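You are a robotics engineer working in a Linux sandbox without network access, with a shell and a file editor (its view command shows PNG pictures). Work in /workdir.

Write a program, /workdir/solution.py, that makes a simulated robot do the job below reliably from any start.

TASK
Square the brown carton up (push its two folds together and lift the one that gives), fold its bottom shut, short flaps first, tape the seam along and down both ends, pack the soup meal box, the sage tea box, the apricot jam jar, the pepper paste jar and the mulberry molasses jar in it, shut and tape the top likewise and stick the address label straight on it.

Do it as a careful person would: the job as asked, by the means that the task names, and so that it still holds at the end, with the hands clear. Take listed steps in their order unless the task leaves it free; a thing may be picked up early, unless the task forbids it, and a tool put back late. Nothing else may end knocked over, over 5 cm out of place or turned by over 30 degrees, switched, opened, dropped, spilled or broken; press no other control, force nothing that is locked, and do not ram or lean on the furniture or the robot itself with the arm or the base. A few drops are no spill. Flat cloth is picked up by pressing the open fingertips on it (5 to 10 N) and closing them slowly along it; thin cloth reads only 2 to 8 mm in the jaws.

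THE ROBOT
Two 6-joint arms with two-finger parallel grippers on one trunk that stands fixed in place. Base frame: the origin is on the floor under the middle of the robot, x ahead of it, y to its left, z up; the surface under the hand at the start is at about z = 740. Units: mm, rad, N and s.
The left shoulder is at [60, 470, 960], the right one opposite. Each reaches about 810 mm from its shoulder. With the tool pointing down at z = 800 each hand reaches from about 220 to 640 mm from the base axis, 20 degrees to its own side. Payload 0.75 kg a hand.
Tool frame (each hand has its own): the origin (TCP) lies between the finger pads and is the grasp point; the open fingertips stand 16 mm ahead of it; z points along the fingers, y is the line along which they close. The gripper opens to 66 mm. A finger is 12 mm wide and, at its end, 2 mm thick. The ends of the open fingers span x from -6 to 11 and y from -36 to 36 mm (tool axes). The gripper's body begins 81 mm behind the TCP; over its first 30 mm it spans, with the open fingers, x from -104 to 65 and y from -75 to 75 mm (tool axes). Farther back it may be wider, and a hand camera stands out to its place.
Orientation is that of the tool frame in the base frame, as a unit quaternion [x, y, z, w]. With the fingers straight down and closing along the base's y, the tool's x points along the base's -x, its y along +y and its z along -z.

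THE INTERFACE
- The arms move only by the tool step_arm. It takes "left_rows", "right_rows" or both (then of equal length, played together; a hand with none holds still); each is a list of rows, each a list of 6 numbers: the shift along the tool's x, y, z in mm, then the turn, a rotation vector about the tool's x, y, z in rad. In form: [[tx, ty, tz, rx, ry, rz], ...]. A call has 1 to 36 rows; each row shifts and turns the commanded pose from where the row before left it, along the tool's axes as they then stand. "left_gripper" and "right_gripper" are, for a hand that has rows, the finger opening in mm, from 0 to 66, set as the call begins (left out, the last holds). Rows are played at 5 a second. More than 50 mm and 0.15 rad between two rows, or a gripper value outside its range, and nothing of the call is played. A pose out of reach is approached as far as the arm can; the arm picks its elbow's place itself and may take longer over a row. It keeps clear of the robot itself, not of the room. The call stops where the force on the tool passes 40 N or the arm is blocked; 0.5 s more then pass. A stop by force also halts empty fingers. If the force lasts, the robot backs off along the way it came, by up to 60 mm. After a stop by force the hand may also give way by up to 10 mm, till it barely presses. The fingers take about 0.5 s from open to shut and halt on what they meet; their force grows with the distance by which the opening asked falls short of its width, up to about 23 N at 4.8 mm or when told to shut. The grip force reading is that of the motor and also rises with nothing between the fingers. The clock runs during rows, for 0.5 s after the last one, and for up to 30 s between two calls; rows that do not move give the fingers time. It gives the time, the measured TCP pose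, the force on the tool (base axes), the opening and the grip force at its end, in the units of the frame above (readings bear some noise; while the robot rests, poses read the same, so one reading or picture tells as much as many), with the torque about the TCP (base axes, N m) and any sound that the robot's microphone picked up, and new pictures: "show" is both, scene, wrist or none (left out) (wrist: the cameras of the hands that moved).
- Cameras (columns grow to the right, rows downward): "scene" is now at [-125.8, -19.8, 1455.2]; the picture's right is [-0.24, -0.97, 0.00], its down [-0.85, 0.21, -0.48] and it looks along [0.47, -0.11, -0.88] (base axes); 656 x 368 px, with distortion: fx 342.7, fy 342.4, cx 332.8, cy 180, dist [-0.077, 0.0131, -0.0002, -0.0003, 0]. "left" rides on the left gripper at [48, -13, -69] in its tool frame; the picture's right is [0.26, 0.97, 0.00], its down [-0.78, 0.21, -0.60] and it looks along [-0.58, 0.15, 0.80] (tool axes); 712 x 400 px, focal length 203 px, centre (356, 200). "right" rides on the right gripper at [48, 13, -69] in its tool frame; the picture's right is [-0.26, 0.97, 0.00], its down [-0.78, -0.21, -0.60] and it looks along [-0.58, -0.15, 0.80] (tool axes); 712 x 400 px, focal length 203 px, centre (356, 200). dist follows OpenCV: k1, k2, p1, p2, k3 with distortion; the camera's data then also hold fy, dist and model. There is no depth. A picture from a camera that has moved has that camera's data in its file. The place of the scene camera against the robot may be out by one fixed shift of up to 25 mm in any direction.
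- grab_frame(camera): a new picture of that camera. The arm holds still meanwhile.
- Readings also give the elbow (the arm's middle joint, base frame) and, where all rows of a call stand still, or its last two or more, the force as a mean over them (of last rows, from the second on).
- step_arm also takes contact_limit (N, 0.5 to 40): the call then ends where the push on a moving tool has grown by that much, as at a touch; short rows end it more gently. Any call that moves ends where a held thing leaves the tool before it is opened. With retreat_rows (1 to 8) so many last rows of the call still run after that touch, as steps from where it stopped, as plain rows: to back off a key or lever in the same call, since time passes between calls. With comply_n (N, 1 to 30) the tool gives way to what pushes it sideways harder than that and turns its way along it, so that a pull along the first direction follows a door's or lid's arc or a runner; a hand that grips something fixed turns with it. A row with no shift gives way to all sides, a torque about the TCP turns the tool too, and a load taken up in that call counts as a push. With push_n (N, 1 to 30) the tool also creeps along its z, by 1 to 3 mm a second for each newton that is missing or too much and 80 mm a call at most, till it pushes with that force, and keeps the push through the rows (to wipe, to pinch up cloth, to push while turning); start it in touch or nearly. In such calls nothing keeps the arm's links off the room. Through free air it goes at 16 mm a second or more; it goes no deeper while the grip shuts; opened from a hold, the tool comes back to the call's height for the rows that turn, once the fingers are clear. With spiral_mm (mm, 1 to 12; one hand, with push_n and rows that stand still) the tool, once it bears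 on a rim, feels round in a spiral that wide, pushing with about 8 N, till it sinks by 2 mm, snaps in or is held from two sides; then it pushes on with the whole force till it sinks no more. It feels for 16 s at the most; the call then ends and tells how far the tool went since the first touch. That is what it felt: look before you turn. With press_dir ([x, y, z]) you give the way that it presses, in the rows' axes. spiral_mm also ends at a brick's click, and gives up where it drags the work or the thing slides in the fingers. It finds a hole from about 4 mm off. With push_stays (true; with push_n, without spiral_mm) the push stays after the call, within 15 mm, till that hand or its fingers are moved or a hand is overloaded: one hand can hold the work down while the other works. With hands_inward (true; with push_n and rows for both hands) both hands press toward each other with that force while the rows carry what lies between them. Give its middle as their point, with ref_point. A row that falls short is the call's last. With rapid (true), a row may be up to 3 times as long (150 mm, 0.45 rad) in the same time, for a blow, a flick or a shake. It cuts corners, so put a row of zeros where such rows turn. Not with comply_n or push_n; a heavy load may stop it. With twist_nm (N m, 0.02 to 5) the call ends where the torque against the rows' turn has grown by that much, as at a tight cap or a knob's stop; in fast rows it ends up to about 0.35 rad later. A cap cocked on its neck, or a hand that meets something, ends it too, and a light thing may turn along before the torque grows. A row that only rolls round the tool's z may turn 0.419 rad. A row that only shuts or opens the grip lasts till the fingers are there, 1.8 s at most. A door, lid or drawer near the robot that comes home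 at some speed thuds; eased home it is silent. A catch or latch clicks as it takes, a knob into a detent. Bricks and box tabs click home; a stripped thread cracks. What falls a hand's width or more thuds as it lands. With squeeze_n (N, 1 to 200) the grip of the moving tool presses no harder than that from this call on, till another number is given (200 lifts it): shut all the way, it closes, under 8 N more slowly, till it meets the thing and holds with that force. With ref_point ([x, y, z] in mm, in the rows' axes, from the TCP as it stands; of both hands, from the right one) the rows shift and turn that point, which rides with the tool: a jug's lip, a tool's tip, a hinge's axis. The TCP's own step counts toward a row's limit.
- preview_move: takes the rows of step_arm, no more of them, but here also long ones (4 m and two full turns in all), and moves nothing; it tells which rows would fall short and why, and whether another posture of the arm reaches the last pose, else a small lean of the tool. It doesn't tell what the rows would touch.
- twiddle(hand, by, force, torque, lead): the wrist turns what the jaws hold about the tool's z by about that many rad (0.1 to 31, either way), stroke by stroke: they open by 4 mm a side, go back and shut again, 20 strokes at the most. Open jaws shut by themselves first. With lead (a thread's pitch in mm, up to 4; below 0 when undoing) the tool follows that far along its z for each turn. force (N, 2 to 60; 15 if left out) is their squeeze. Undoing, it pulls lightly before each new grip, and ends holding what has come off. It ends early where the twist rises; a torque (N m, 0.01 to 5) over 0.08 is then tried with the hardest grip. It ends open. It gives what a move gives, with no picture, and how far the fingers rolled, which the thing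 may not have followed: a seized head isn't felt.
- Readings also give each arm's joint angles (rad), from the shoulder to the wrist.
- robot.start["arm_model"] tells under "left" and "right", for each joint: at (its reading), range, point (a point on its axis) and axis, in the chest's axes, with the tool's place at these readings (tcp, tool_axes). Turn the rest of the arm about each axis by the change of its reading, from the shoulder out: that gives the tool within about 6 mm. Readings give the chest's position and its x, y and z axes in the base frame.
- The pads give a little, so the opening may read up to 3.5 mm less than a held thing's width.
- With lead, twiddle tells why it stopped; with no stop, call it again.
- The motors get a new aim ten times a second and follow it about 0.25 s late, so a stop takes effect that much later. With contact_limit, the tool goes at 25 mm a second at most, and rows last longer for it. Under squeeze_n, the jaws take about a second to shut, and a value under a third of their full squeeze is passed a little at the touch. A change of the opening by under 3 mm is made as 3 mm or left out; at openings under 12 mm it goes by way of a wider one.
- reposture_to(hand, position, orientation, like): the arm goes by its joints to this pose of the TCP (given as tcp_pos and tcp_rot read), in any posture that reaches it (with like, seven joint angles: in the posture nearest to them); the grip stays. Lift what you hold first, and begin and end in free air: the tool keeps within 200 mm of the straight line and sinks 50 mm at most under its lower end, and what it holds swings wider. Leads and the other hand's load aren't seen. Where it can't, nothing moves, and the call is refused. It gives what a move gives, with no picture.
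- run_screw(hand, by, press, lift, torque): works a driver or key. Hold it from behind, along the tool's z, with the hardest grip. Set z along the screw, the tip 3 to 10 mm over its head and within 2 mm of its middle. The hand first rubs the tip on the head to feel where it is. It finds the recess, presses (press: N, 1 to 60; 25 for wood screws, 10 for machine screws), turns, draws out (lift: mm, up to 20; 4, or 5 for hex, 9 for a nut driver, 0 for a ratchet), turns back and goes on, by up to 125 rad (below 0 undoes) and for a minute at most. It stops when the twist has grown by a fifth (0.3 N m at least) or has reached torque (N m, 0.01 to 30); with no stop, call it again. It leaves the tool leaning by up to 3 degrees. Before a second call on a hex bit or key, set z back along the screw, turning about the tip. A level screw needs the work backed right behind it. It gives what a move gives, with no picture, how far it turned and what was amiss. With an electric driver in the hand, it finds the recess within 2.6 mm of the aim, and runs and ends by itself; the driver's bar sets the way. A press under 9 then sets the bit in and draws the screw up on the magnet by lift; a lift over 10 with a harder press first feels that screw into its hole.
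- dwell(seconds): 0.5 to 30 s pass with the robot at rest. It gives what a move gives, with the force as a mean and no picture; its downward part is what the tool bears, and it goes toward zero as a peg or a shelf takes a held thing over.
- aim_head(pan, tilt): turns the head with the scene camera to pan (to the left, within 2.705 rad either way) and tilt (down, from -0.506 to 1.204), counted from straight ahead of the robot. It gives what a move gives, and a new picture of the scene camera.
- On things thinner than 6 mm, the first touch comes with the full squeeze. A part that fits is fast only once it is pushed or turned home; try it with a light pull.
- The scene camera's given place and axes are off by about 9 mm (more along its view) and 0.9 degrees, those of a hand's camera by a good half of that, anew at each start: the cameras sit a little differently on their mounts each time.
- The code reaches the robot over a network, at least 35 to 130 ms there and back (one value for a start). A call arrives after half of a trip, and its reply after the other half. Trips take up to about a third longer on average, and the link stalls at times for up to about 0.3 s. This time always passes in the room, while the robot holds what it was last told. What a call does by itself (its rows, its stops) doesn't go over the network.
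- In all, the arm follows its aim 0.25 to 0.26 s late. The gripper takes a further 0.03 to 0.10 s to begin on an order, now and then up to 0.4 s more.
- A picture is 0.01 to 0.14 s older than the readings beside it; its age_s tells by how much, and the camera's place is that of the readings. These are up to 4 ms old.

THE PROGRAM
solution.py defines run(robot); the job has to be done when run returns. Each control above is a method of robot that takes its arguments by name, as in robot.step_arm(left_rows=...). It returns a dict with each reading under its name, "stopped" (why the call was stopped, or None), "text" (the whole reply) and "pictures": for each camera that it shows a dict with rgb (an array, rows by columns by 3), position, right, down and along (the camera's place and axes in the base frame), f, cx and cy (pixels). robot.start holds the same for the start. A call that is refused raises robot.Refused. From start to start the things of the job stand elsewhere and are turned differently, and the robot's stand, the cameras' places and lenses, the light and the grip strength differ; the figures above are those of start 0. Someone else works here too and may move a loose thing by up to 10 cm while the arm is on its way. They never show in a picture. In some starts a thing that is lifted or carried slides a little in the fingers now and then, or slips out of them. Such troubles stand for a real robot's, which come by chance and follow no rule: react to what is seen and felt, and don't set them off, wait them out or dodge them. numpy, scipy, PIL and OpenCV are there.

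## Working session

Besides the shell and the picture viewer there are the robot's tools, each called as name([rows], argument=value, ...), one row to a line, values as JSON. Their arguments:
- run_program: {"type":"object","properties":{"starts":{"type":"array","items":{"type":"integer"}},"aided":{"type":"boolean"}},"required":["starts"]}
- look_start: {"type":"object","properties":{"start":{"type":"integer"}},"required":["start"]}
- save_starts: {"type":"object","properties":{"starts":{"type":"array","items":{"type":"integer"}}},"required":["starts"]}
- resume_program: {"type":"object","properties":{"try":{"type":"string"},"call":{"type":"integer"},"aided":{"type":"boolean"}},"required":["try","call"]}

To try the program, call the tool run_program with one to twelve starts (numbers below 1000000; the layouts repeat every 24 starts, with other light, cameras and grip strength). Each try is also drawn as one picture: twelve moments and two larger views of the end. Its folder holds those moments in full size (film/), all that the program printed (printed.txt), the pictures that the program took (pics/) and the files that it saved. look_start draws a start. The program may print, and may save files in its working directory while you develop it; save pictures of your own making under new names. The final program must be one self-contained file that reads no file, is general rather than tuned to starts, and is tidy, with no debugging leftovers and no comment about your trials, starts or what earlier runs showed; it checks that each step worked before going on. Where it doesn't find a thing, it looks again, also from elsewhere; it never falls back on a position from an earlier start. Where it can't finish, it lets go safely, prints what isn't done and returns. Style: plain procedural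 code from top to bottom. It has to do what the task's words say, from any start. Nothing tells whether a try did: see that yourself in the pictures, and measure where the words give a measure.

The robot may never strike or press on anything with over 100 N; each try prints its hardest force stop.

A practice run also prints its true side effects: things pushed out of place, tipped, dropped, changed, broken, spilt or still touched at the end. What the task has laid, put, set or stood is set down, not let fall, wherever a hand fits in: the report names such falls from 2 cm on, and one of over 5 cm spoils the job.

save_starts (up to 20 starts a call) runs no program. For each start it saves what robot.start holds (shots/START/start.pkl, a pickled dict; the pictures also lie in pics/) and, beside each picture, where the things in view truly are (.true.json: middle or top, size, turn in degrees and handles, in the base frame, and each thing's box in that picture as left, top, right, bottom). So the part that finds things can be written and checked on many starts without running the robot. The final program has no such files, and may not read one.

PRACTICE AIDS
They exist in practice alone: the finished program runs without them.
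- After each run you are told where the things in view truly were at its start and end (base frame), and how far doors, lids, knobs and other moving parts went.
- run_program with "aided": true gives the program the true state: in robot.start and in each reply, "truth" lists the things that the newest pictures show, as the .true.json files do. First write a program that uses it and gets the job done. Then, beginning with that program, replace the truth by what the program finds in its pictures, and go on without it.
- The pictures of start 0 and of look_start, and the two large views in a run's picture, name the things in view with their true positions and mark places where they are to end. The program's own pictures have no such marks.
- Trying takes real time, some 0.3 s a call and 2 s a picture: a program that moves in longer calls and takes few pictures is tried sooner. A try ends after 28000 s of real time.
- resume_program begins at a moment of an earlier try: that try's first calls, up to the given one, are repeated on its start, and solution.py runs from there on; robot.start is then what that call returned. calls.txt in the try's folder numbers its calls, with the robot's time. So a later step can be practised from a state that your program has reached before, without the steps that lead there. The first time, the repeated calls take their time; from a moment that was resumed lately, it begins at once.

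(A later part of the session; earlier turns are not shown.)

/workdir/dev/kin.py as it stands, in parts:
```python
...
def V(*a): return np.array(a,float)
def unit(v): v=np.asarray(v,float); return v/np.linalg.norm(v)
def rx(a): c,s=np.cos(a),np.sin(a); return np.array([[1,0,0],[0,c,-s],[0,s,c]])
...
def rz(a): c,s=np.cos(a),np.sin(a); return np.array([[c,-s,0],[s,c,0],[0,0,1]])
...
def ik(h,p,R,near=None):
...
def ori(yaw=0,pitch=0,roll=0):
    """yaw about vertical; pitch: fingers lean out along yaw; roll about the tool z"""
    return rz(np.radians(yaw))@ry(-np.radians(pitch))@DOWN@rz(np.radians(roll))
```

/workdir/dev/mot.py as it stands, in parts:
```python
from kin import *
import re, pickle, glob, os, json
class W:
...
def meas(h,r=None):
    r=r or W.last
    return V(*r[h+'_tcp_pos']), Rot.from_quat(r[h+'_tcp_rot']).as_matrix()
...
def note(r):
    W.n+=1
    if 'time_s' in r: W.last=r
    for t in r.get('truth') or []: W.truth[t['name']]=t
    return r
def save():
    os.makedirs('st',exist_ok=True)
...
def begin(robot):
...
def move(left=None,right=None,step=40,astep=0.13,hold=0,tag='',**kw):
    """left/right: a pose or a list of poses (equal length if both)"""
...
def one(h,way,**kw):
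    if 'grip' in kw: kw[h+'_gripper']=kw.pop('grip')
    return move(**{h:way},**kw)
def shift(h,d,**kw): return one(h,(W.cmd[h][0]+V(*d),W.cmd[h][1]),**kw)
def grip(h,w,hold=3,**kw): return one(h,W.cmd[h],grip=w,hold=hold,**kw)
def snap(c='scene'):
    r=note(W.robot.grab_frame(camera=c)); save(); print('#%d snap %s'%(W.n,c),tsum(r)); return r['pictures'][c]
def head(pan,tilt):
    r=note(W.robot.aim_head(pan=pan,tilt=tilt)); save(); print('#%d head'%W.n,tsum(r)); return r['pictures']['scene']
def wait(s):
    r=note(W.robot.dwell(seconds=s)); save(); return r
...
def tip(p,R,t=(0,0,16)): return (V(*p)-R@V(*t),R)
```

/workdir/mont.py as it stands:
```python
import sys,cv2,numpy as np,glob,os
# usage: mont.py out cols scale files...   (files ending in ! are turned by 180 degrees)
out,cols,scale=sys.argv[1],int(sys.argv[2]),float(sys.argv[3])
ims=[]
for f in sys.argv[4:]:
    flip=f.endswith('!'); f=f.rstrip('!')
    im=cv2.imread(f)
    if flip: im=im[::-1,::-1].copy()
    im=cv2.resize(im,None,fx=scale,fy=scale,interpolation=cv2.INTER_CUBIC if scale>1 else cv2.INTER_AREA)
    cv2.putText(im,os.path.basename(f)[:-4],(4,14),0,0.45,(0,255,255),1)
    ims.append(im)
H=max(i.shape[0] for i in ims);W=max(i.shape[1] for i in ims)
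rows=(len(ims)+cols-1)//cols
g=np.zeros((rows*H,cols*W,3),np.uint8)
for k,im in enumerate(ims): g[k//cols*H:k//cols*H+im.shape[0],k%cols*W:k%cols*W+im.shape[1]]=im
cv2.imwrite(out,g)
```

run_program(starts=[0], aided=true)

```text
start 0: the program ran to its end; ended at 30 s after 21 calls; force stops 0; side effects: pc label is still touched; picture: runs/006_start0/film.png
truly, at the start (base frame, mm): brown carton middle [395.0, -225.0, 742.0], turned -90.0 degrees; soup meal box middle [424.0, 32.0, 754.0], turned -46.0 degrees; brown carton inside top [350.0, -225.0, 818.0], turned -90.0 degrees; sage tea box middle [385.0, 181.0, 753.0], turned 118.0 degrees; apricot jam jar middle [268.0, 204.0, 770.0], turned 156.0 degrees; pepper paste jar middle [531.0, 94.0, 770.0], turned 77.0 degrees; mulberry molasses jar middle [290.0, 120.0, 770.0], turned -90.0 degrees; address label middle [520.0, -15.0, 815.0], turned -90.0 degrees; brown carton left bottom flap middle [310.0, -190.0, 748.0], turned to 0.0 degrees (shut 90.0, open 0.0); brown carton left wall middle [395.0, -190.0, 748.0], turned to 2.0 degrees (shut 90.0, open 0.0); brown carton front bottom flap middle [306.0, -225.0, 742.0], turned to 0.0 degrees (shut 90.0, open 0.0); brown carton left top flap middle [480.0, -190.0, 748.0], turned to 0.0 degrees (shut 90.0, open 0.0); brown carton front top flap middle [484.0, -225.0, 742.0], turned to 0.0 degrees (shut 90.0, open 0.0); label feeder middle [546.0, -15.0, 777.0], turned -90.0 degrees; brown carton back bottom flap middle [306.0, -375.0, 751.0], turned to 0.0 degrees (shut 90.0, open 0.0); brown carton back wall middle [395.0, -375.0, 751.0], turned to 178.0 degrees (shut 90.0, open 0.0)
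truly, at the end (base frame, mm): brown carton middle [398.0, -221.0, 742.0], turned -91.0 degrees; soup meal box middle [424.0, 32.0, 754.0], turned -46.0 degrees; brown carton inside top [354.0, -221.0, 819.0], turned -91.0 degrees; sage tea box middle [385.0, 181.0, 753.0], turned 118.0 degrees; apricot jam jar middle [268.0, 204.0, 770.0], turned 156.0 degrees; pepper paste jar middle [531.0, 94.0, 770.0], turned 77.0 degrees; mulberry molasses jar middle [290.0, 120.0, 770.0], turned -90.0 degrees; address label middle [522.0, -16.0, 820.0], turned -90.0 degrees; brown carton left wall middle [399.0, -186.0, 748.0], turned to 2.0 degrees (shut 90.0, open 0.0); brown carton left bottom flap middle [314.0, -185.0, 748.0], turned to 0.1 degrees (shut 90.0, open 0.0); brown carton left top flap middle [483.0, -187.0, 748.0], turned to 0.1 degrees (shut 90.0, open 0.0); brown carton front bottom flap middle [309.0, -220.0, 742.0], turned to -0.0 degrees (shut 90.0, open 0.0); brown carton front top flap middle [487.0, -222.0, 742.0], turned to 0.0 degrees (shut 90.0, open 0.0); brown carton back wall middle [396.0, -371.0, 751.0], turned to 178.0 degrees (shut 90.0, open 0.0); label feeder middle [546.0, -15.0, 777.0], turned -90.0 degrees; brown carton back bottom flap middle [307.0, -370.0, 751.0], turned to 0.3 degrees (shut 90.0, open 0.0)
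truly, parts that move: brown carton left bottom flap turns from 90 (shut) to 0 (open) degrees: 0 at the start, 0 to 0.1 on the way, 0.1 at the end; brown carton left wall turns from 90 (shut) to 0 (open) degrees: 2 at the start, 2 to 2 on the way, 2 at the end; brown carton front bottom flap turns from 90 (shut) to 0 (open) degrees: 0 at the start, 0 to 0 on the way, -0 at the end; brown carton left top flap turns from 90 (shut) to 0 (open) degrees: 0 at the start, 0 to 0.1 on the way, 0.1 at the end; brown carton front top flap turns from 90 (shut) to 0 (open) degrees: 0 at the start, 0 to 0 on the way, 0 at the end; brown carton back bottom flap turns from 90 (shut) to 0 (open) degrees: 0 at the start, 0 to 0.3 on the way, 0.3 at the end; brown carton back wall turns from 90 (shut) to 0 (open) degrees: 178 at the start, 178 to 178 on the way, 178 at the end; brown carton back top flap turns from 90 (shut) to 0 (open) degrees: 0 at the start, 0 to 0 on the way, 0 at the end
3] [0 0 0] F[-4  4  3] w66 r [ 399 -501  785] e[4 4 4] [1 0 0] F[ 2 -1  2] w66 
#4  l [395 -88 772] e[0 0 1] [0 0 0] F[-3  5  3] w66 r [ 399 -501  778] e[4 4 3] [ 1  0 -1] F[ 0 -2  2] w66 
#5  l [394 -88 767] e[0 0 2] [0 0 0] F[-8 10  6] w66 r [ 398 -501  770] e[3 4 1] [1 0 0] F[1 1 2] w66 
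#6  l [395 -89 767] e[ 0 -2  8] [0 0 0] F[-8  9  7] w66 r [ 397 -500  764] e[2 4 1] [1 0 0] F[0 0 1] w66 
#7  l [395 -92 767] e[ 0 -4 13] [-1 -1  0] F[-10  12  12] w66 r [ 398 -500  758] e[2 4 2] [1 0 0] F[1 1 2] w66 
#8  l [395 -95 766] e[ 0 -7 18] [-1 -1  0] F[-13  13  16] w66 r [ 398 -501  756] e[2 4 5] [ 1 -1  0] F[-2  0 22] w66 
#9  l [394 -97 763] e[-1 -1 16] [-1  1  0] F[-15  25  19] w66 r [ 397 -501  756] e[ 2  4 -2] [1 0 0] F[2 0 2] w66 C[395, -225, 742] y-90 t0 backwall=178 leftwall=2 rightwall=2
#10  r [ 397 -501  756] e[ 2 -4 -2] [ 1 -1 -1] F[ 4 -6  3] w66 C[395, -225, 742] y-90 t0 backwall=178 leftwall=2 rightwall=2
#11  r [ 397 -487  756] e[ 2  2 -2] [1 0 0] F[ 3 -2  2] w66 C[396, -221, 742] y-91 t0 backwall=178 leftwall=2 rightwall=2
#12  r [ 397 -487  756] e[ 2 -6 -2] [ 1  0 -1] F[ 4 -8 -1] w66 C[396, -221, 742] y-91 t0 backwall=178 leftwall=2 rightwall=2
#13  r [ 397 -488  756] e[  2 -15  -2] [ 0  0 -1] F[  2 -13   1] w66 C[396, -221, 742] y-91 t0 backwall=178 leftwall=2 rightwall=2
#14  r [ 396 -488  756] e[  2 -23  -2] [ 0  0 -1] F[  2 -18   3] w66 C[396, -221, 742] y-91 t0 backwall=178 leftwall=2 rightwall=2
#15  r [ 396 -488  756] e[  1 -31  -2] [ 0  0 -2] F[  1 -24   2] w66 C[396, -221, 742] y-91 t0 backwall=178 leftwall=2 rightwall=2
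#16  r [ 395 -487  780] e[  0 -32  -4] [ 0  0 -2] F[  3 -22  -2] w66 C[396, -221, 749] y-91 t4 backwall=178 leftwall=2 rightwall=2
#17  r [ 393 -484  804] e[ -2 -36  -5] [-1  0 -2] F[ -1 -25   0] w66 C[395, -220, 756] y-91 t7 backwall=178 leftwall=2 rightwall=2
#18  r [ 394 -475  841] e[ -1 -45  -3] [-2  0 -2] F[ -2 -29   2] w66 C[396, -218, 766] y-91 t13 backwall=178 leftwall=2 rightwall=2
#19  r [ 400 -470  860] e[  5 -66 -13] [-3  0 -3] F[1 1 3] w66 stops so far: 1 stopped in row 5 (right hand): the arm was blocked (hand on something outside); the commanded pose is now the measured one C[398, -221, 742] y-91 t0 backwall=178 leftwall=2 rightwall=2
#20  r [ 389 -364  888] e[ -6  -6 -11] [-1  2  0] F[ 0 -1 -4] w66 stops so far: 1 C[398, -221, 742] y-91 t0 backwall=178 leftwall=2 rightwall=2
#21  r [ 392 -312  903] e[-3 -5 -5] [-1  1  0] F[-6 -3 -1] w66 stops so far: 1 C[398, -221, 742] y-91 t0 backwall=178 leftwall=2
```

```bash
cd /workdir; P=runs/006_start0/pics; ls $P | grep png | tr '\n' ' '; python3 mont.py tmp/b.png 2 1 $(ls $P/*left.png | tail -n 1 | sed 's/$/!/') $(ls $P/*right.png | tail -n 1 | sed 's/$/!/') $(ls $P/*scene.png | tail -n 4 | head -2)
```

```text
000_left.png 000_right.png 000_scene.png 002_scene.png 010_left.png 010_right.png 010_scene.png 011_scene.png 012_scene.png 013_scene.png 014_scene.png 015_scene.png 016_scene.png 017_scene.png 018_scene.png 019_scene.png 020_scene.png 021_scene.png 022_scene.png 
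```

View /workdir/tmp/b.png

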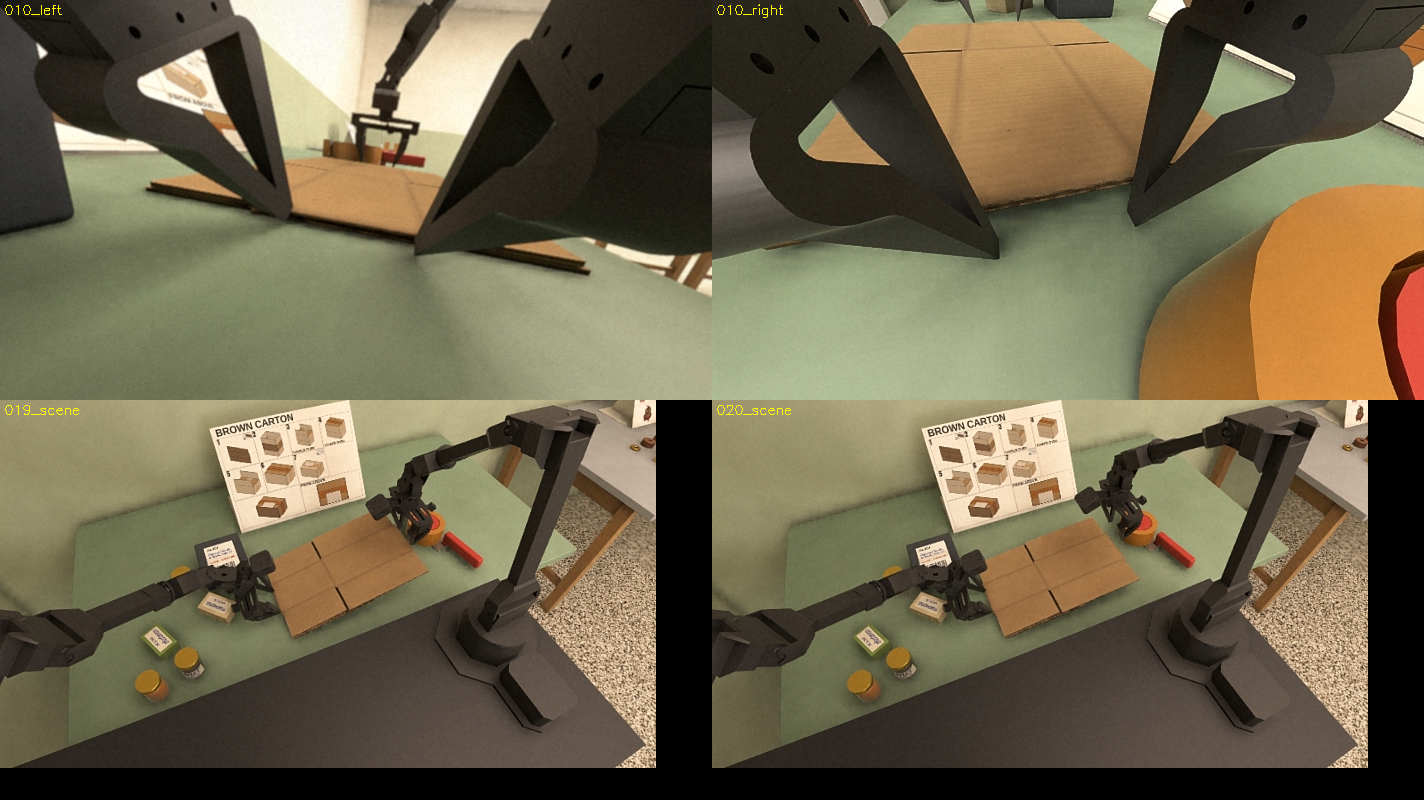

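```bash
cd /workdir; cat > solution.py <<'EOF'
import sys; sys.path.insert(0,'/workdir/dev')
from mot import *
def run(robot):
    begin(robot)
    RL=ori(-80,40,90); RR=ori(90,-10)
    move(left=tip([385,-95,850],RL),right=tip([395,-505,850],RR),left_gripper=0)
    head(-0.4,0.9)
    move(left=tip([385,-98,765],RL),right=tip([395,-500,765],RR))
    for i in range(4):
        move(left=(W.cmd['left'][0]+V(0,0,-6),RL),right=(W.cmd['right'][0]+V(0,0,-6),RR),step=3)
    move(left=(W.cmd['left'][0]+V(0,-8,0),RL),right=(W.cmd['right'][0]+V(0,0,2),RR),show='both')
    for i in range(6):
        shift('right',[0,8,0],step=3,show='scene')
    p0=W.cmd['right'][0]
    for a in (4,10,20,35):
        t=np.radians(a)
        one('right',(p0+V(0,150*(1-np.cos(t)),150*np.sin(t)),RR),step=8,show='scene')
EOF
```

```text
(no output)
```

run_program(starts=[0], aided=true)

```text
start 0: the program ran to its end; ended at 25 s after 18 calls; force stops 0; side effects: pc carton is still touched; pc carton back is still touched; pc carton left is still touched; pc tarhana is still touched; picture: runs/007_start0/film.png
truly, at the start (base frame, mm): brown carton middle [395.0, -225.0, 742.0], turned -90.0 degrees; soup meal box middle [424.0, 32.0, 754.0], turned -46.0 degrees; brown carton inside top [350.0, -225.0, 818.0], turned -90.0 degrees; sage tea box middle [385.0, 181.0, 753.0], turned 118.0 degrees; apricot jam jar middle [268.0, 204.0, 770.0], turned 156.0 degrees; pepper paste jar middle [531.0, 94.0, 770.0], turned 77.0 degrees; mulberry molasses jar middle [290.0, 120.0, 770.0], turned -90.0 degrees; address label middle [520.0, -15.0, 815.0], turned -90.0 degrees; brown carton left bottom flap middle [310.0, -190.0, 748.0], turned to 0.0 degrees (shut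 90.0, open 0.0); brown carton left wall middle [395.0, -190.0, 748.0], turned to 2.0 degrees (shut 90.0, open 0.0); brown carton front bottom flap middle [306.0, -225.0, 742.0], turned to 0.0 degrees (shut 90.0, open 0.0); brown carton left top flap middle [480.0, -190.0, 748.0], turned to 0.0 degrees (shut 90.0, open 0.0); brown carton front top flap middle [484.0, -225.0, 742.0], turned to 0.0 degrees (shut 90.0, open 0.0); label feeder middle [546.0, -15.0, 777.0], turned -90.0 degrees; brown carton back bottom flap middle [306.0, -375.0, 751.0], turned to 0.0 degrees (shut 90.0, open 0.0); brown carton back wall middle [395.0, -375.0, 751.0], turned to 178.0 degrees (shut 90.0, open 0.0)
truly, at the end (base frame, mm): brown carton middle [406.0, -211.0, 742.0], turned -94.0 degrees; soup meal box middle [432.0, 39.0, 754.0], turned -48.0 degrees; brown carton inside top [362.0, -208.0, 819.0], turned -94.0 degrees; sage tea box middle [385.0, 181.0, 753.0], turned 118.0 degrees; apricot jam jar middle [268.0, 204.0, 770.0], turned 156.0 degrees; pepper paste jar middle [531.0, 94.0, 770.0], turned 77.0 degrees; mulberry molasses jar middle [290.0, 120.0, 770.0], turned -90.0 degrees; address label middle [520.0, -15.0, 815.0], turned -90.0 degrees; brown carton left wall middle [409.0, -160.0, 790.0], turned to 36.4 degrees (shut 90.0, open 0.0); brown carton right wall middle [396.0, -382.0, 787.0], turned to 36.4 degrees (shut 90.0, open 0.0); brown carton left bottom flap middle [325.0, -155.0, 790.0], turned to 0.0 degrees (shut 90.0, open 0.0); brown carton back wall middle [399.0, -332.0, 835.0], turned to 143.6 degrees (shut 90.0, open 0.0); brown carton right top flap middle [480.0, -387.0, 787.0], turned to -0.0 degrees (shut 90.0, open 0.0); brown carton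 right bottom flap middle [311.0, -377.0, 787.0], turned to -0.0 degrees (shut 90.0, open 0.0); brown carton left top flap middle [494.0, -166.0, 790.0], turned to 0.0 degrees (shut 90.0, open 0.0); brown carton front bottom flap middle [318.0, -206.0, 742.0], turned to 0.1 degrees (shut 90.0, open 0.0)
truly, parts that move: brown carton left bottom flap turns from 90 (shut) to 0 (open) degrees: 0 at the start, 0 to 0 on the way, 0 at the end; brown carton left wall turns from 90 (shut) to 0 (open) degrees: 2 at the start, 2 to 36.4 on the way, 36.4 at the end; brown carton front bottom flap turns from 90 (shut) to 0 (open) degrees: 0 at the start, 0 to 0.1 on the way, 0.1 at the end; brown carton left top flap turns from 90 (shut) to 0 (open) degrees: 0 at the start, 0 to 0 on the way, 0 at the end; brown carton front top flap turns from 90 (shut) to 0 (open) degrees: 0 at the start, 0 to 0 on the way, 0 at the end; brown carton back bottom flap turns from 90 (shut) to 0 (open) degrees: 0 at the start, 0 to 0 on the way, 0 at the end; brown carton back wall turns from 90 (shut) to 0 (open) degrees: 178 at the start, 143.6 to 178 on the way, 143.6 at the end; brown carton back top flap turns from 90 (shut) to 0 (open) degrees: 0 at the start, 0 to 0 on the way, 0 at the end
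#1  l [379 -84 862] e[-4  1  0] [0 0 0] F[-6  8  2] w0 r [ 396 -497  868] e[0 6 3] [1 0 0] F[-1  1  2] w66 
#2 head C[395, -225, 742] y-90 t0 backwall=178 leftwall=2
#3  l [381 -86 778] e[-2  2  0] [0 0 0] F[-6  7  3] w0 r [ 399 -493  785] e[4 5 4] [1 0 0] F[ 2 -1  2] w66 
#4  l [381 -86 771] e[-2  1  0] [0 0 0] F[-4  6  3] w0 r [ 398 -492  778] e[4 5 3] [1 0 0] F[1 0 2] w66 
#5  l [381 -87 765] e[-2  1  0] [0 0 0] F[-4  6  4] w0 r [ 399 -492  771] e[4 5 2] [1 0 0] F[1 0 2] w66 
#6  l [381 -87 760] e[-2  1  1] [0 0 0] F[-5  5  4] w0 r [ 399 -492  764] e[4 5 1] [1 0 0] F[ 1 -1  2] w66 
#7  l [382 -88 756] e[-1  0  2] [0 0 0] F[-7  8  5] w0 r [ 399 -492  758] e[4 5 2] [ 1 -1  0] F[1 0 2] w66 
#8  l [387 -93 756] e[3 3 3] [0 0 0] F[-7 11  7] w0 r [ 398 -492  758] e[ 3  5 -1] [1 0 0] F[1 0 2] w66 C[395, -225, 742] y-90 t0 backwall=178 leftwall=2 rightwall=2
#9  r [ 396 -486  758] e[ 2  3 -1] [1 0 0] F[ 1 -2  0] w66 C[397, -220, 742] y-91 t0 backwall=178 leftwall=2 rightwall=2
#10  r [ 395 -486  758] e[ 0 -5 -1] [ 1  0 -1] F[ 1 -6 -1] w66 C[397, -220, 742] y-91 t0 backwall=178 leftwall=2 rightwall=2
#11  r [ 395 -484  758] e[  0 -10  -1] [ 1  0 -1] F[ 0 -9  2] w66 C[400, -218, 742] y-92 t0 backwall=178 leftwall=2 rightwall=2
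#12  r [ 393 -481  758] e[ -2 -16  -1] [ 0  1 -2] F[ -2 -11   2] w66 C[402, -216, 742] y-92 t0 backwall=178 leftwall=2 rightwall=2
#13  r [ 391 -479  758] e[ -4 -22   0] [ 0  1 -3] F[ -5 -16   0] w66 C[404, -213, 742] y-93 t0 backwall=178 leftwall=2 rightwall=2
#14  r [ 391 -477  759] e[ -4 -28   0] [ 0  1 -3] F[ -5 -19   2] w66 C[405, -211, 742] y-94 t0 backwall=178 leftwall=2 rightwall=2
#15  r [ 388 -476  762] e[ -7 -27  -7] [ 0  2 -4] F[ -1 -18  -4] w66 C[405, -211, 743] y-94 t0 backwall=178 leftwall=2 rightwall=2
#16  r [ 389 -475  778] e[ -6 -28  -6] [ 0  1 -4] F[  0 -17  -4] w66 C[405, -211, 748] y-94 t3 backwall=178 leftwall=2 rightwall=2
#17  r [ 390 -472  805] e[ -5 -32  -5] [-1  2 -3] F[ -1 -18  -2] w66 C[405, -210, 756] y-94 t7 backwall=178 leftwall=2 rightwall=2
#18  r [ 394 -447  842] e[ -1 -25  -3] [-1  1 -3] F[ -1 -14   3] w66 C[406, -211, 742] y-94 t0 backwall=143 leftwall=36 rightwall=36
```

```bash
cd /workdir; cat > solution.py <<'EOF'
import sys; sys.path.insert(0,'/workdir/dev')
from mot import *
def run(robot):
    begin(robot)
    RR=ori(86,15)
    def at(a,r=125,d=0):
        t=np.radians(a); u=V(0,-np.cos(t),np.sin(t)); n=V(0,-np.sin(t),-np.cos(t))
        return tip(V(398,-321,743.5)+u*r+n*(4+d),RR)
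    one('right',at(40,140,-8),step=8,show='scene')
    for a in (55,70,90):
        one('right',at(a,135),step=8,show='scene')
    one('right',at(90,135,40),step=8,show='scene')
    wait(5); snap()
    one('right',at(105,135),step=8,show='scene')
    one('right',at(90,135,40),step=8,show='scene')
    one('right',at(120,140),step=8,show='scene')
    one('right',at(90,135,40),step=8,show='both')
    wait(10); snap()
EOF
```

```text
(no output)
```

resume_program(try="007_start0", call=18, aided=true)

```text
start 0: the program ran to its end; ended at 61 s after 13 calls; force stops 0; side effects: pc carton right bottom is still touched; picture: runs/008_start0/film.png
truly, at the start (base frame, mm): brown carton middle [395.0, -225.0, 742.0], turned -90.0 degrees; soup meal box middle [424.0, 32.0, 754.0], turned -46.0 degrees; brown carton inside top [350.0, -225.0, 818.0], turned -90.0 degrees; sage tea box middle [385.0, 181.0, 753.0], turned 118.0 degrees; apricot jam jar middle [268.0, 204.0, 770.0], turned 156.0 degrees; pepper paste jar middle [531.0, 94.0, 770.0], turned 77.0 degrees; mulberry molasses jar middle [290.0, 120.0, 770.0], turned -90.0 degrees; address label middle [520.0, -15.0, 815.0], turned -90.0 degrees; brown carton left bottom flap middle [310.0, -190.0, 748.0], turned to 0.0 degrees (shut 90.0, open 0.0); brown carton left wall middle [395.0, -190.0, 748.0], turned to 2.0 degrees (shut 90.0, open 0.0); brown carton front bottom flap middle [306.0, -225.0, 742.0], turned to 0.0 degrees (shut 90.0, open 0.0); brown carton left top flap middle [480.0, -190.0, 748.0], turned to 0.0 degrees (shut 90.0, open 0.0); brown carton front top flap middle [484.0, -225.0, 742.0], turned to 0.0 degrees (shut 90.0, open 0.0); label feeder middle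 [546.0, -15.0, 777.0], turned -90.0 degrees; brown carton back bottom flap middle [306.0, -375.0, 751.0], turned to 0.0 degrees (shut 90.0, open 0.0); brown carton back wall middle [395.0, -375.0, 751.0], turned to 178.0 degrees (shut 90.0, open 0.0)
truly, at the end (base frame, mm): brown carton middle [422.0, -289.0, 742.0], turned -91.0 degrees; soup meal box middle [433.0, 39.0, 754.0], turned -48.0 degrees; sage tea box middle [385.0, 181.0, 753.0], turned 118.0 degrees; apricot jam jar middle [268.0, 204.0, 770.0], turned 156.0 degrees; pepper paste jar middle [531.0, 94.0, 770.0], turned 77.0 degrees; mulberry molasses jar middle [290.0, 120.0, 770.0], turned -90.0 degrees; address label middle [520.0, -15.0, 815.0], turned -90.0 degrees; brown carton right wall middle [420.0, -377.0, 815.0], turned to 108.5 degrees (shut 90.0, open 0.0); brown carton left bottom flap middle [339.0, -153.0, 814.0], turned to 1.4 degrees (shut 90.0, open 0.0); brown carton left wall middle [424.0, -153.0, 814.0], turned to 108.5 degrees (shut 90.0, open 0.0); brown carton right bottom flap middle [335.0, -375.0, 815.0], turned to 0.0 degrees (shut 90.0, open 0.0); brown carton back wall middle [422.0, -241.0, 888.0], turned to 71.5 degrees (shut 90.0, open 0.0); brown carton right top flap middle [505.0, -378.0, 815.0], turned to 0.0 degrees (shut 90.0, open 0.0); brown carton back bottom flap middle [334.0, -240.0, 888.0], turned to -1.1 degrees (shut 90.0, open 0.0); brown carton left top flap middle [509.0, -155.0, 814.0], turned to -0.0 degrees (shut 90.0, open 0.0); brown carton back top flap middle [511.0, -243.0, 888.0], turned to 0.0 degrees (shut 90.0, open 0.0)
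truly, parts that move: brown carton left bottom flap turns from 90 (shut) to 0 (open) degrees: 0 at the start, 0 to 4.9 on the way, 1.4 at the end; brown carton left wall turns from 90 (shut) to 0 (open) degrees: 2 at the start, 2 to 135 on the way, 108.5 at the end; brown carton front bottom flap turns from 90 (shut) to 0 (open) degrees: 0 at the start, 0 to 0.9 on the way, 0.9 at the end; brown carton left top flap turns from 90 (shut) to 0 (open) degrees: 0 at the start, 0 to 0 on the way, -0 at the end; brown carton front top flap turns from 90 (shut) to 0 (open) degrees: 0 at the start, 0 to 0 on the way, 0 at the end; brown carton back bottom flap turns from 90 (shut) to 0 (open) degrees: 0 at the start, -1.9 to 0 on the way, -1.1 at the end; brown carton back wall turns from 90 (shut) to 0 (open) degrees: 178 at the start, 45 to 178 on the way, 71.5 at the end; brown carton back top flap turns from 90 (shut) to 0 (open) degrees: 0 at the start, 0 to 0 on the way, 0 at the end
resumed from /workdir/runs/007_start0/st/0018.pkl
#19  r [ 400 -440  852] e[  3 -10   0] [-1  0  0] F[ 3 -9  4] w66 C[408, -211, 742] y-93 t0 backwall=137 leftwall=42
#20  r [ 400 -424  868] e[  3 -19   1] [ 0  0 -1] F[ -4 -13   9] w66 C[408, -212, 742] y-93 t0 backwall=128 leftwall=52
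#21  r [ 401 -385  888] e[  4 -10   4] [ 1  0 -1] F[-2 -8 11] w66 C[408, -212, 742] y-93 t0 backwall=109 leftwall=70 rightwall=70
#22  r [ 403 -344  898] e[  5 -15   4] [ 0  0 -1] F[ -5 -11   7] w66 C[408, -213, 743] y-93 t1 backwall=92 leftwall=87 rightwall=87
#23  r [ 401 -367  894] e[3 2 0] [1 0 0] F[5 0 1] w66 C[408, -214, 743] y-93 t0 backwall=102 leftwall=78 rightwall=78
#25 snap scene C[408, -214, 743] y-93 t0 backwall=102 leftwall=77 rightwall=77
#26  r [ 400 -305  891] e[  2 -11   1] [0 0 0] F[-5 -7  1] w66 C[401, -279, 763] y-94 t8 backwall=45 leftwall=134 rightwall=134
#27  r [ 400 -356  903] e[ 3 13  9] [2 0 0] F[ 2  5 11] w66 C[405, -286, 742] y-95 t0 backwall=71 leftwall=108
#28  r [ 410 -302  885] e[ 12 -43   3] [-2  0 -2] F[ -8 -26  13] w66 C[429, -269, 763] y-89 t11 backB=-1 backwall=45 leftB=4 leftwall=135 rightwall=135
#29  r [ 400 -358  900] e[ 2 11  6] [2 0 0] F[3 4 8] w66 C[422, -288, 742] y-91 t0 backB=-1 backwall=71 leftB=1 leftwall=108 rightwall=108
#31 snap scene C[422, -289, 742] y-91 t0 backB=-1 backwall=71 leftB=1 leftwall=108 rightwall=108
```

```bash
cd /workdir; cat > solution.py <<'EOF'
import sys; sys.path.insert(0,'/workdir/dev')
from mot import *
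def run(robot):
    begin(robot); W.nogun=False
    G=rz(np.radians(10)); c=V(325,-639,769)
    R=ori(10,0); p=c+G@V(35,0,-4)
    move(left=(V(300,250,1030),ori(0)),right=(p+V(0,0,120),R))
    head(-0.5,0.85)
    one('right',(p+V(0,0,30),R),show='wrist')
    e=meas('right')[0]-W.cmd['right'][0]; p=p-e*V(1,1,0)
    one('right',(p,R),step=10,show='wrist')
    grip('right',0,hold=5,show='wrist'); print(W.last['right_finger_force'],W.last['right_gripper_width'])
    shift('right',[0,0,60],step=10,show='wrist')
    print(W.last['right_ft_torque'])
    shift('right',[0,0,60],step=10,show='wrist')
    wait(5); snap('right')
    one('right',(V(380,-450,1000),ori(40,0)),step=20,show='both')
    print(W.last['right_ft_torque'])
    # gun into a vertical plane, nose down
    one('right',(V(450,-350,1100),ori(0,85,-90)),step=20,astep=0.08,show='both')
    one('right',(V(450,-350,1100),ori(0,85,0)),step=20,astep=0.08,show='both')
    print(W.last['right_ft_torque'],W.truth['red tape gun'])
EOF
python3 -c "
import sys; sys.path.insert(0,'dev')
from kin import *
np.set_printoptions(precision=2)
for r in (-90,0,90,180): print(r, ori(0,85,r)[:,0], ik('right',V(450,-350,1100),ori(0,85,r)))
for t in (0,30,40,50,60): print(t, ik('right',V(355,-634,769),ori(10,t)))
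"
sed -i 's/ori(0,85,-90)),step/ori(0,60,90)),step/; s/ori(0,85,0)),step/ori(0,85,180-1)),step/' solution.py
```

```text
-90 [-0. -1. -0.] [ 0.56 -0.32  2.4  -2.14  0.68  0.74]
0 [-0.09  0.   -1.  ] [ 0.56 -0.32  2.4  -2.14  0.68  2.31]
90 [-0.  1. -0.] [ 0.56 -0.32  2.4  -2.14  0.68 -2.4 ]
180 [0.09 0.   1.  ] [ 0.56 -0.32  2.4  -2.14  0.68 -0.83]
0 [-0.51  0.38  2.16  0.    0.6  -0.68]
30 [-0.74  0.35  2.42  1.49  0.41 -2.33]
40 [-0.84  0.41  2.47  1.81  0.59 -2.74]
50 [-0.92  0.5   2.5   1.93  0.82 -2.97]
60 [-1.    0.62  2.5   1.95  1.04 -3.12]
```

run_program(starts=[0], aided=true)

```text
start 0: the program ran to its end; ended at 33 s after 12 calls; force stops 0; side effects: pc gun is still touched; picture: runs/009_start0/film.png
truly, at the start (base frame, mm): brown carton middle [395.0, -225.0, 742.0], turned -90.0 degrees; soup meal box middle [424.0, 32.0, 754.0], turned -46.0 degrees; brown carton inside top [350.0, -225.0, 818.0], turned -90.0 degrees; sage tea box middle [385.0, 181.0, 753.0], turned 118.0 degrees; apricot jam jar middle [268.0, 204.0, 770.0], turned 156.0 degrees; pepper paste jar middle [531.0, 94.0, 770.0], turned 77.0 degrees; mulberry molasses jar middle [290.0, 120.0, 770.0], turned -90.0 degrees; address label middle [520.0, -15.0, 815.0], turned -90.0 degrees; brown carton left bottom flap middle [310.0, -190.0, 748.0], turned to 0.0 degrees (shut 90.0, open 0.0); brown carton left wall middle [395.0, -190.0, 748.0], turned to 2.0 degrees (shut 90.0, open 0.0); brown carton front bottom flap middle [306.0, -225.0, 742.0], turned to 0.0 degrees (shut 90.0, open 0.0); brown carton left top flap middle [480.0, -190.0, 748.0], turned to 0.0 degrees (shut 90.0, open 0.0); brown carton front top flap middle [484.0, -225.0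, 742.0], turned to 0.0 degrees (shut 90.0, open 0.0); label feeder middle [546.0, -15.0, 777.0], turned -90.0 degrees; brown carton back bottom flap middle [306.0, -375.0, 751.0], turned to 0.0 degrees (shut 90.0, open 0.0); brown carton back wall middle [395.0, -375.0, 751.0], turned to 178.0 degrees (shut 90.0, open 0.0)
truly, at the end (base frame, mm): brown carton middle [395.0, -225.0, 742.0], turned -90.0 degrees; soup meal box middle [424.0, 32.0, 754.0], turned -46.0 degrees; brown carton inside top [350.0, -225.0, 818.0], turned -90.0 degrees; sage tea box middle [385.0, 181.0, 753.0], turned 118.0 degrees; apricot jam jar middle [268.0, 204.0, 770.0], turned 156.0 degrees; pepper paste jar middle [531.0, 94.0, 770.0], turned 77.0 degrees; mulberry molasses jar middle [290.0, 120.0, 770.0], turned -90.0 degrees; address label middle [520.0, -15.0, 815.0], turned -90.0 degrees; red tape gun middle [480.0, -410.0, 1062.0], turned -40.0 degrees; brown carton back top flap middle [484.0, -375.0, 751.0], turned to 0.0 degrees (shut 90.0, open 0.0); brown carton back wall middle [395.0, -375.0, 751.0], turned to 178.0 degrees (shut 90.0, open 0.0); brown carton back bottom flap middle [306.0, -375.0, 751.0], turned to 0.0 degrees (shut 90.0, open 0.0); brown carton front top flap middle [484.0, -225.0, 742.0], turned to 0.0 degrees (shut 90.0, open 0.0); brown carton left top flap middle [480.0, -190.0, 748.0], turned to 0.0 degrees (shut 90.0, open 0.0); brown carton left wall middle [395.0, -190.0, 748.0], turned to 2.0 degrees (shut 90.0, open 0.0); brown carton front bottom flap middle [306.0, -225.0, 742.0], turned to 0.0 degrees (shut 90.0, open 0.0)
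truly, parts that move: brown carton left bottom flap turns from 90 (shut) to 0 (open) degrees: 0 at the start, 0 to 0 on the way, 0 at the end; brown carton left wall turns from 90 (shut) to 0 (open) degrees: 2 at the start, 2 to 2 on the way, 2 at the end; brown carton front bottom flap turns from 90 (shut) to 0 (open) degrees: 0 at the start, 0 to 0 on the way, 0 at the end; brown carton left top flap turns from 90 (shut) to 0 (open) degrees: 0 at the start, 0 to 0 on the way, 0 at the end; brown carton front top flap turns from 90 (shut) to 0 (open) degrees: 0 at the start, 0 to 0 on the way, 0 at the end; brown carton back bottom flap turns from 90 (shut) to 0 (open) degrees: 0 at the start, 0 to 0 on the way, 0 at the end; brown carton back wall turns from 90 (shut) to 0 (open) degrees: 178 at the start, 178 to 178 on the way, 178 at the end; brown carton back top flap turns from 90 (shut) to 0 (open) degrees: 0 at the start, 0 to 0 on the way, 0 at the end
#1  l [ 302  248 1030] e[ 2 -2  0] [0 0 0] F[ 4 -5  3] w66 r [ 356 -626  880] e[-4  6 -5] [2 0 0] F[-5  2  0] w66 
#2 head C[395, -225, 742] y-90 t0 backwall=178 gun[414, -606, 769] y10 t0
#3  r [ 361 -629  794] e[1 4 0] [1 0 0] F[ 1 -1  2] w66 C[395, -225, 742] y-90 t0 backwall=178 gun[414, -606, 769] y10 t0 rightwall=2
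#4  r [ 361 -630  764] e[ 2  7 -1] [1 0 0] F[2 0 3] w66 C[395, -225, 742] y-90 t0 backwall=178 gun[414, -606, 769] y10 t0 rightwall=2
#5  r [ 361 -630  763] e[ 2  7 -2] [ 1 -1  0] F[ 2 -1  5] w22 C[395, -225, 742] y-90 t0 backwall=178 gun[414, -605, 769] y9 t0 rightwall=2
22.8 22.0
#6  r [ 351 -625  810] e[ -7  12 -14] [2 1 0] F[ 0  0 -8] w22 C[395, -225, 742] y-90 t0 backwall=178 gun[405, -599, 802] y10 t13 rightwall=2
[-0.11, 0.05, -0.03]
#7  r [ 352 -627  869] e[ -6   9 -16] [2 2 0] F[ 0  0 -8] w22 C[395, -225, 742] y-90 t0 backwall=178 gun[404, -601, 841] y11 t31 rightwall=2
#9 snap right C[395, -225, 742] y-90 t0 backwall=178 gun[404, -602, 842] y11 t31 rightwall=2
#10  r [ 374 -449  988] e[ -6   1 -12] [1 2 0] F[ 0  0 -8] w22 C[395, -225, 742] y-90 t0 backwall=178 gun[404, -401, 952] y40 t38 leftwall=2
[-0.21, 0.12, 0.08]
#11  r [ 444 -355 1090] e[ -6  -5 -10] [ 1  2 -1] F[-5 -4 -6] w22 C[395, -225, 742] y-90 t0 backwall=178 gun[481, -406, 1084] y-57 t67 leftwall=2
   !! reach right -0.03
#12  r [ 454 -374 1107] e[  4 -24   7] [-34  13  19] F[ 6  2 -1] w22 C[395, -225, 742] y-90 t0 backwall=178 gun[480, -410, 1062] y-40 t101 leftwall=2
[0.02, 0.27, -0.03] {'name': 'red tape gun', 'centre': [480.0, -410.0, 1062.0], 'size': [307.0, 125.0, 58.0], 'yaw': -40.0, 'tilt': 101, 'foot_top_z': [896.0, 1229.0], 'handles': [[436.0, -365.0, 1133.0]]}
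```

```bash
cd /workdir; P=runs/009_start0/pics; ls $P | grep png | tr '\n' ' '; python3 mont.py tmp/b.png 2 1 $P/005_right.png! $P/009_right.png! $(ls $P/*scene.png | tail -n 3) $(ls $P/*right.png | tail -n 1)!
```

```text
000_left.png 000_right.png 000_scene.png 002_scene.png 003_right.png 004_right.png 005_right.png 006_right.png 008_right.png 011_right.png 012_right.png 012_scene.png 013_right.png 013_scene.png 014_right.png 014_scene.png [ WARN:0@0.028] global loadsave.cpp:275 findDecoder imread_('runs/009_start0/pics/009_right.png'): can't open/read file: check file path/integrity
Traceback (most recent call last):
  File "/workdir/mont.py", line 8, in <module>
    if flip: im=im[::-1,::-1].copy()
                ~~^^^^^^^^^^^
TypeError: 'NoneType' object is not subscriptable
```

View /workdir/tmp/b.png

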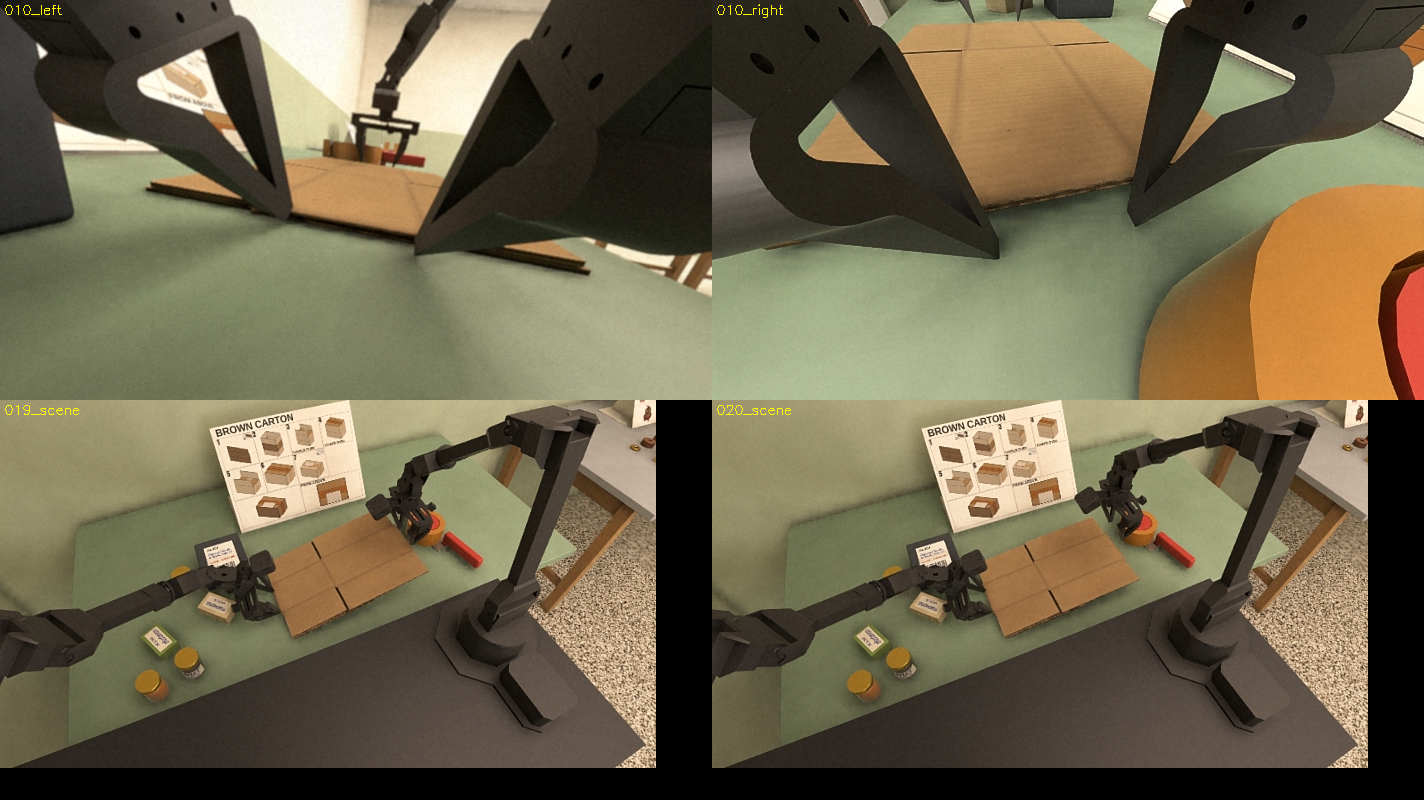

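```bash
cd /workdir; python3 - <<'EOF'
s=open('dev/mot.py').read()
s=s.replace("""    return r
def save():""","""    for c,p in (r.get('pictures') or {}).items():
        os.makedirs('im',exist_ok=True)
        cv2.imwrite(f'im/{W.n:03d}{c[0]}.png',p['rgb'][:,:,::-1])
        d={k:(v.tolist() if hasattr(v,'tolist') else v) for k,v in p.items() if k!='rgb'}
        json.dump(d,open(f'im/{W.n:03d}{c[0]}.json','w'))
        json.dump(dict(truth=r.get('truth'),read={k:v for k,v in W.last.items() if k not in('pictures','truth','text','arm_model')}),open(f'im/{W.n:03d}.true','w'))
    return r
def save():""").replace("import re,","import cv2, re,")
open('dev/mot.py','w').write(s)
s=open('mont.py').read()
s=s.replace("flip=f.endswith('!'); f=f.rstrip('!')","flip=f.endswith(('!','l.png','r.png')); f=f.rstrip('!')")
open('mont.py','w').write(s)
EOF
cat > m <<'EOF'
#!/bin/bash
# m run cols scale names...
r=$(ls -d /workdir/runs/$1*|head -1); c=$2; s=$3; shift 3; f=""
for n in "$@"; do f="$f $(ls $r/im/$n.png)"; done
rm -f /workdir/tmp/m.png; python3 /workdir/mont.py /workdir/tmp/m.png $c $s $f
EOF
chmod +x m; P=runs/009_start0/pics; python3 mont.py tmp/b.png 2 1 $P/005_right.png! $P/011_right.png! $(ls $P/*scene.png | tail -n 3) $(ls $P/*right.png | tail -n 1)!
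```

```text
(no output)
```

View /workdir/tmp/b.png

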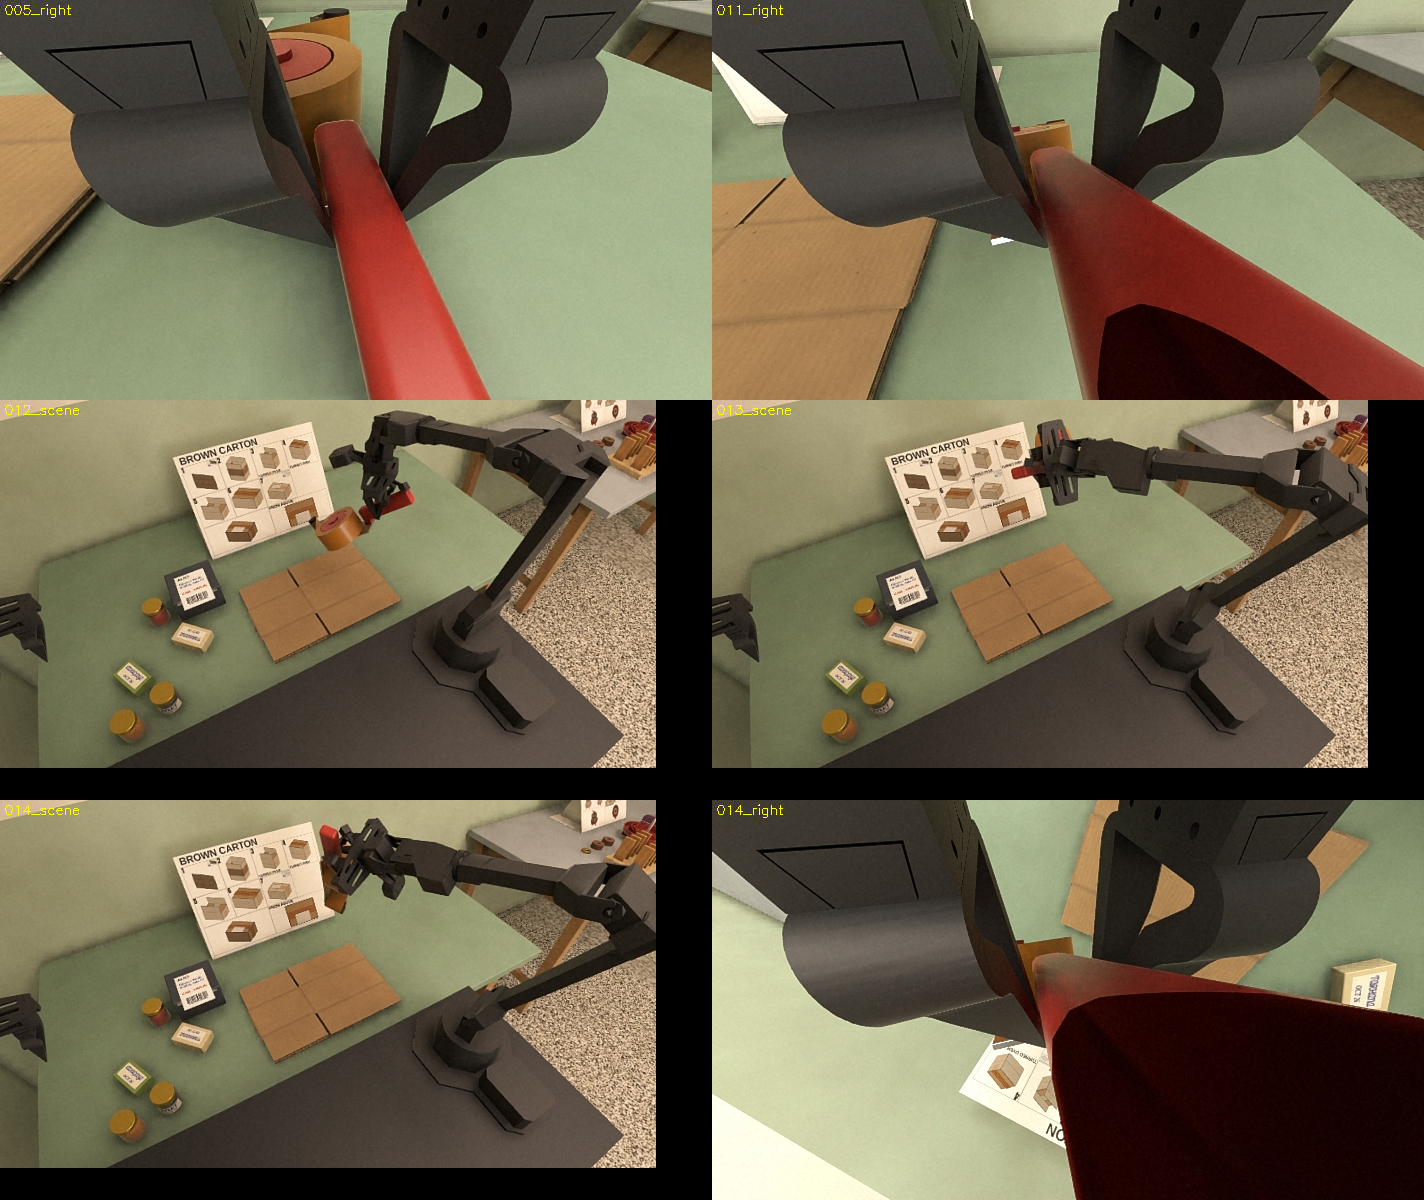

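```bash
cd /workdir; cat > solution.py <<'EOF'
import sys; sys.path.insert(0,'/workdir/dev')
from mot import *
def gun():
    t=W.truth['red tape gun']; d=unit(V(*t['centre'])-V(*t['handles'][0])); p,R=meas('right')
    print('   gun handle in tool',R.T@(V(*t['handles'][0])-p),'dir',(R.T@d*100),t['foot_top_z'],'T',W.last['right_ft_torque'],'w',W.last['right_gripper_width'])
def run(robot):
    begin(robot); W.nogun=False
    G=rz(np.radians(10)); c=V(325,-639,769)
    R=ori(10,0); p=c+G@V(-5,0,0)
    move(left=(V(300,100,930),ori(-60,20)),right=(p+V(0,0,120),R))
    head(-0.5,0.85)
    one('right',(p+V(0,0,30),R))
    e=meas('right')[0]-W.cmd['right'][0]; p=p-e*V(1,1,0)
    one('right',(p,R),step=10)
    grip('right',0,hold=5,show='wrist'); gun()
    L=245
    for a in (30,60,80):
        one('right',[(p+G@V(L*(1-np.cos(t)),0,L*np.sin(t)-8),R) for t in np.radians(np.arange(a-25,a+1,5))],step=15,show='both'); gun()
    shift('right',[0,0,70],step=10,show='both'); gun()
    one('right',(V(400,-330,1100),ori(0,0)),step=20,show='both'); gun(); snap('left')
    one('right',(V(400,-430,1080),ori(0,0,0)@rx(np.radians(-50))),step=20,astep=0.06,show='both'); gun(); snap('left')
    one('right',(V(400,-330,1100),ori(0,0)),step=20,astep=0.06,show='both'); gun()
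EOF
```

```text
(no output)
```

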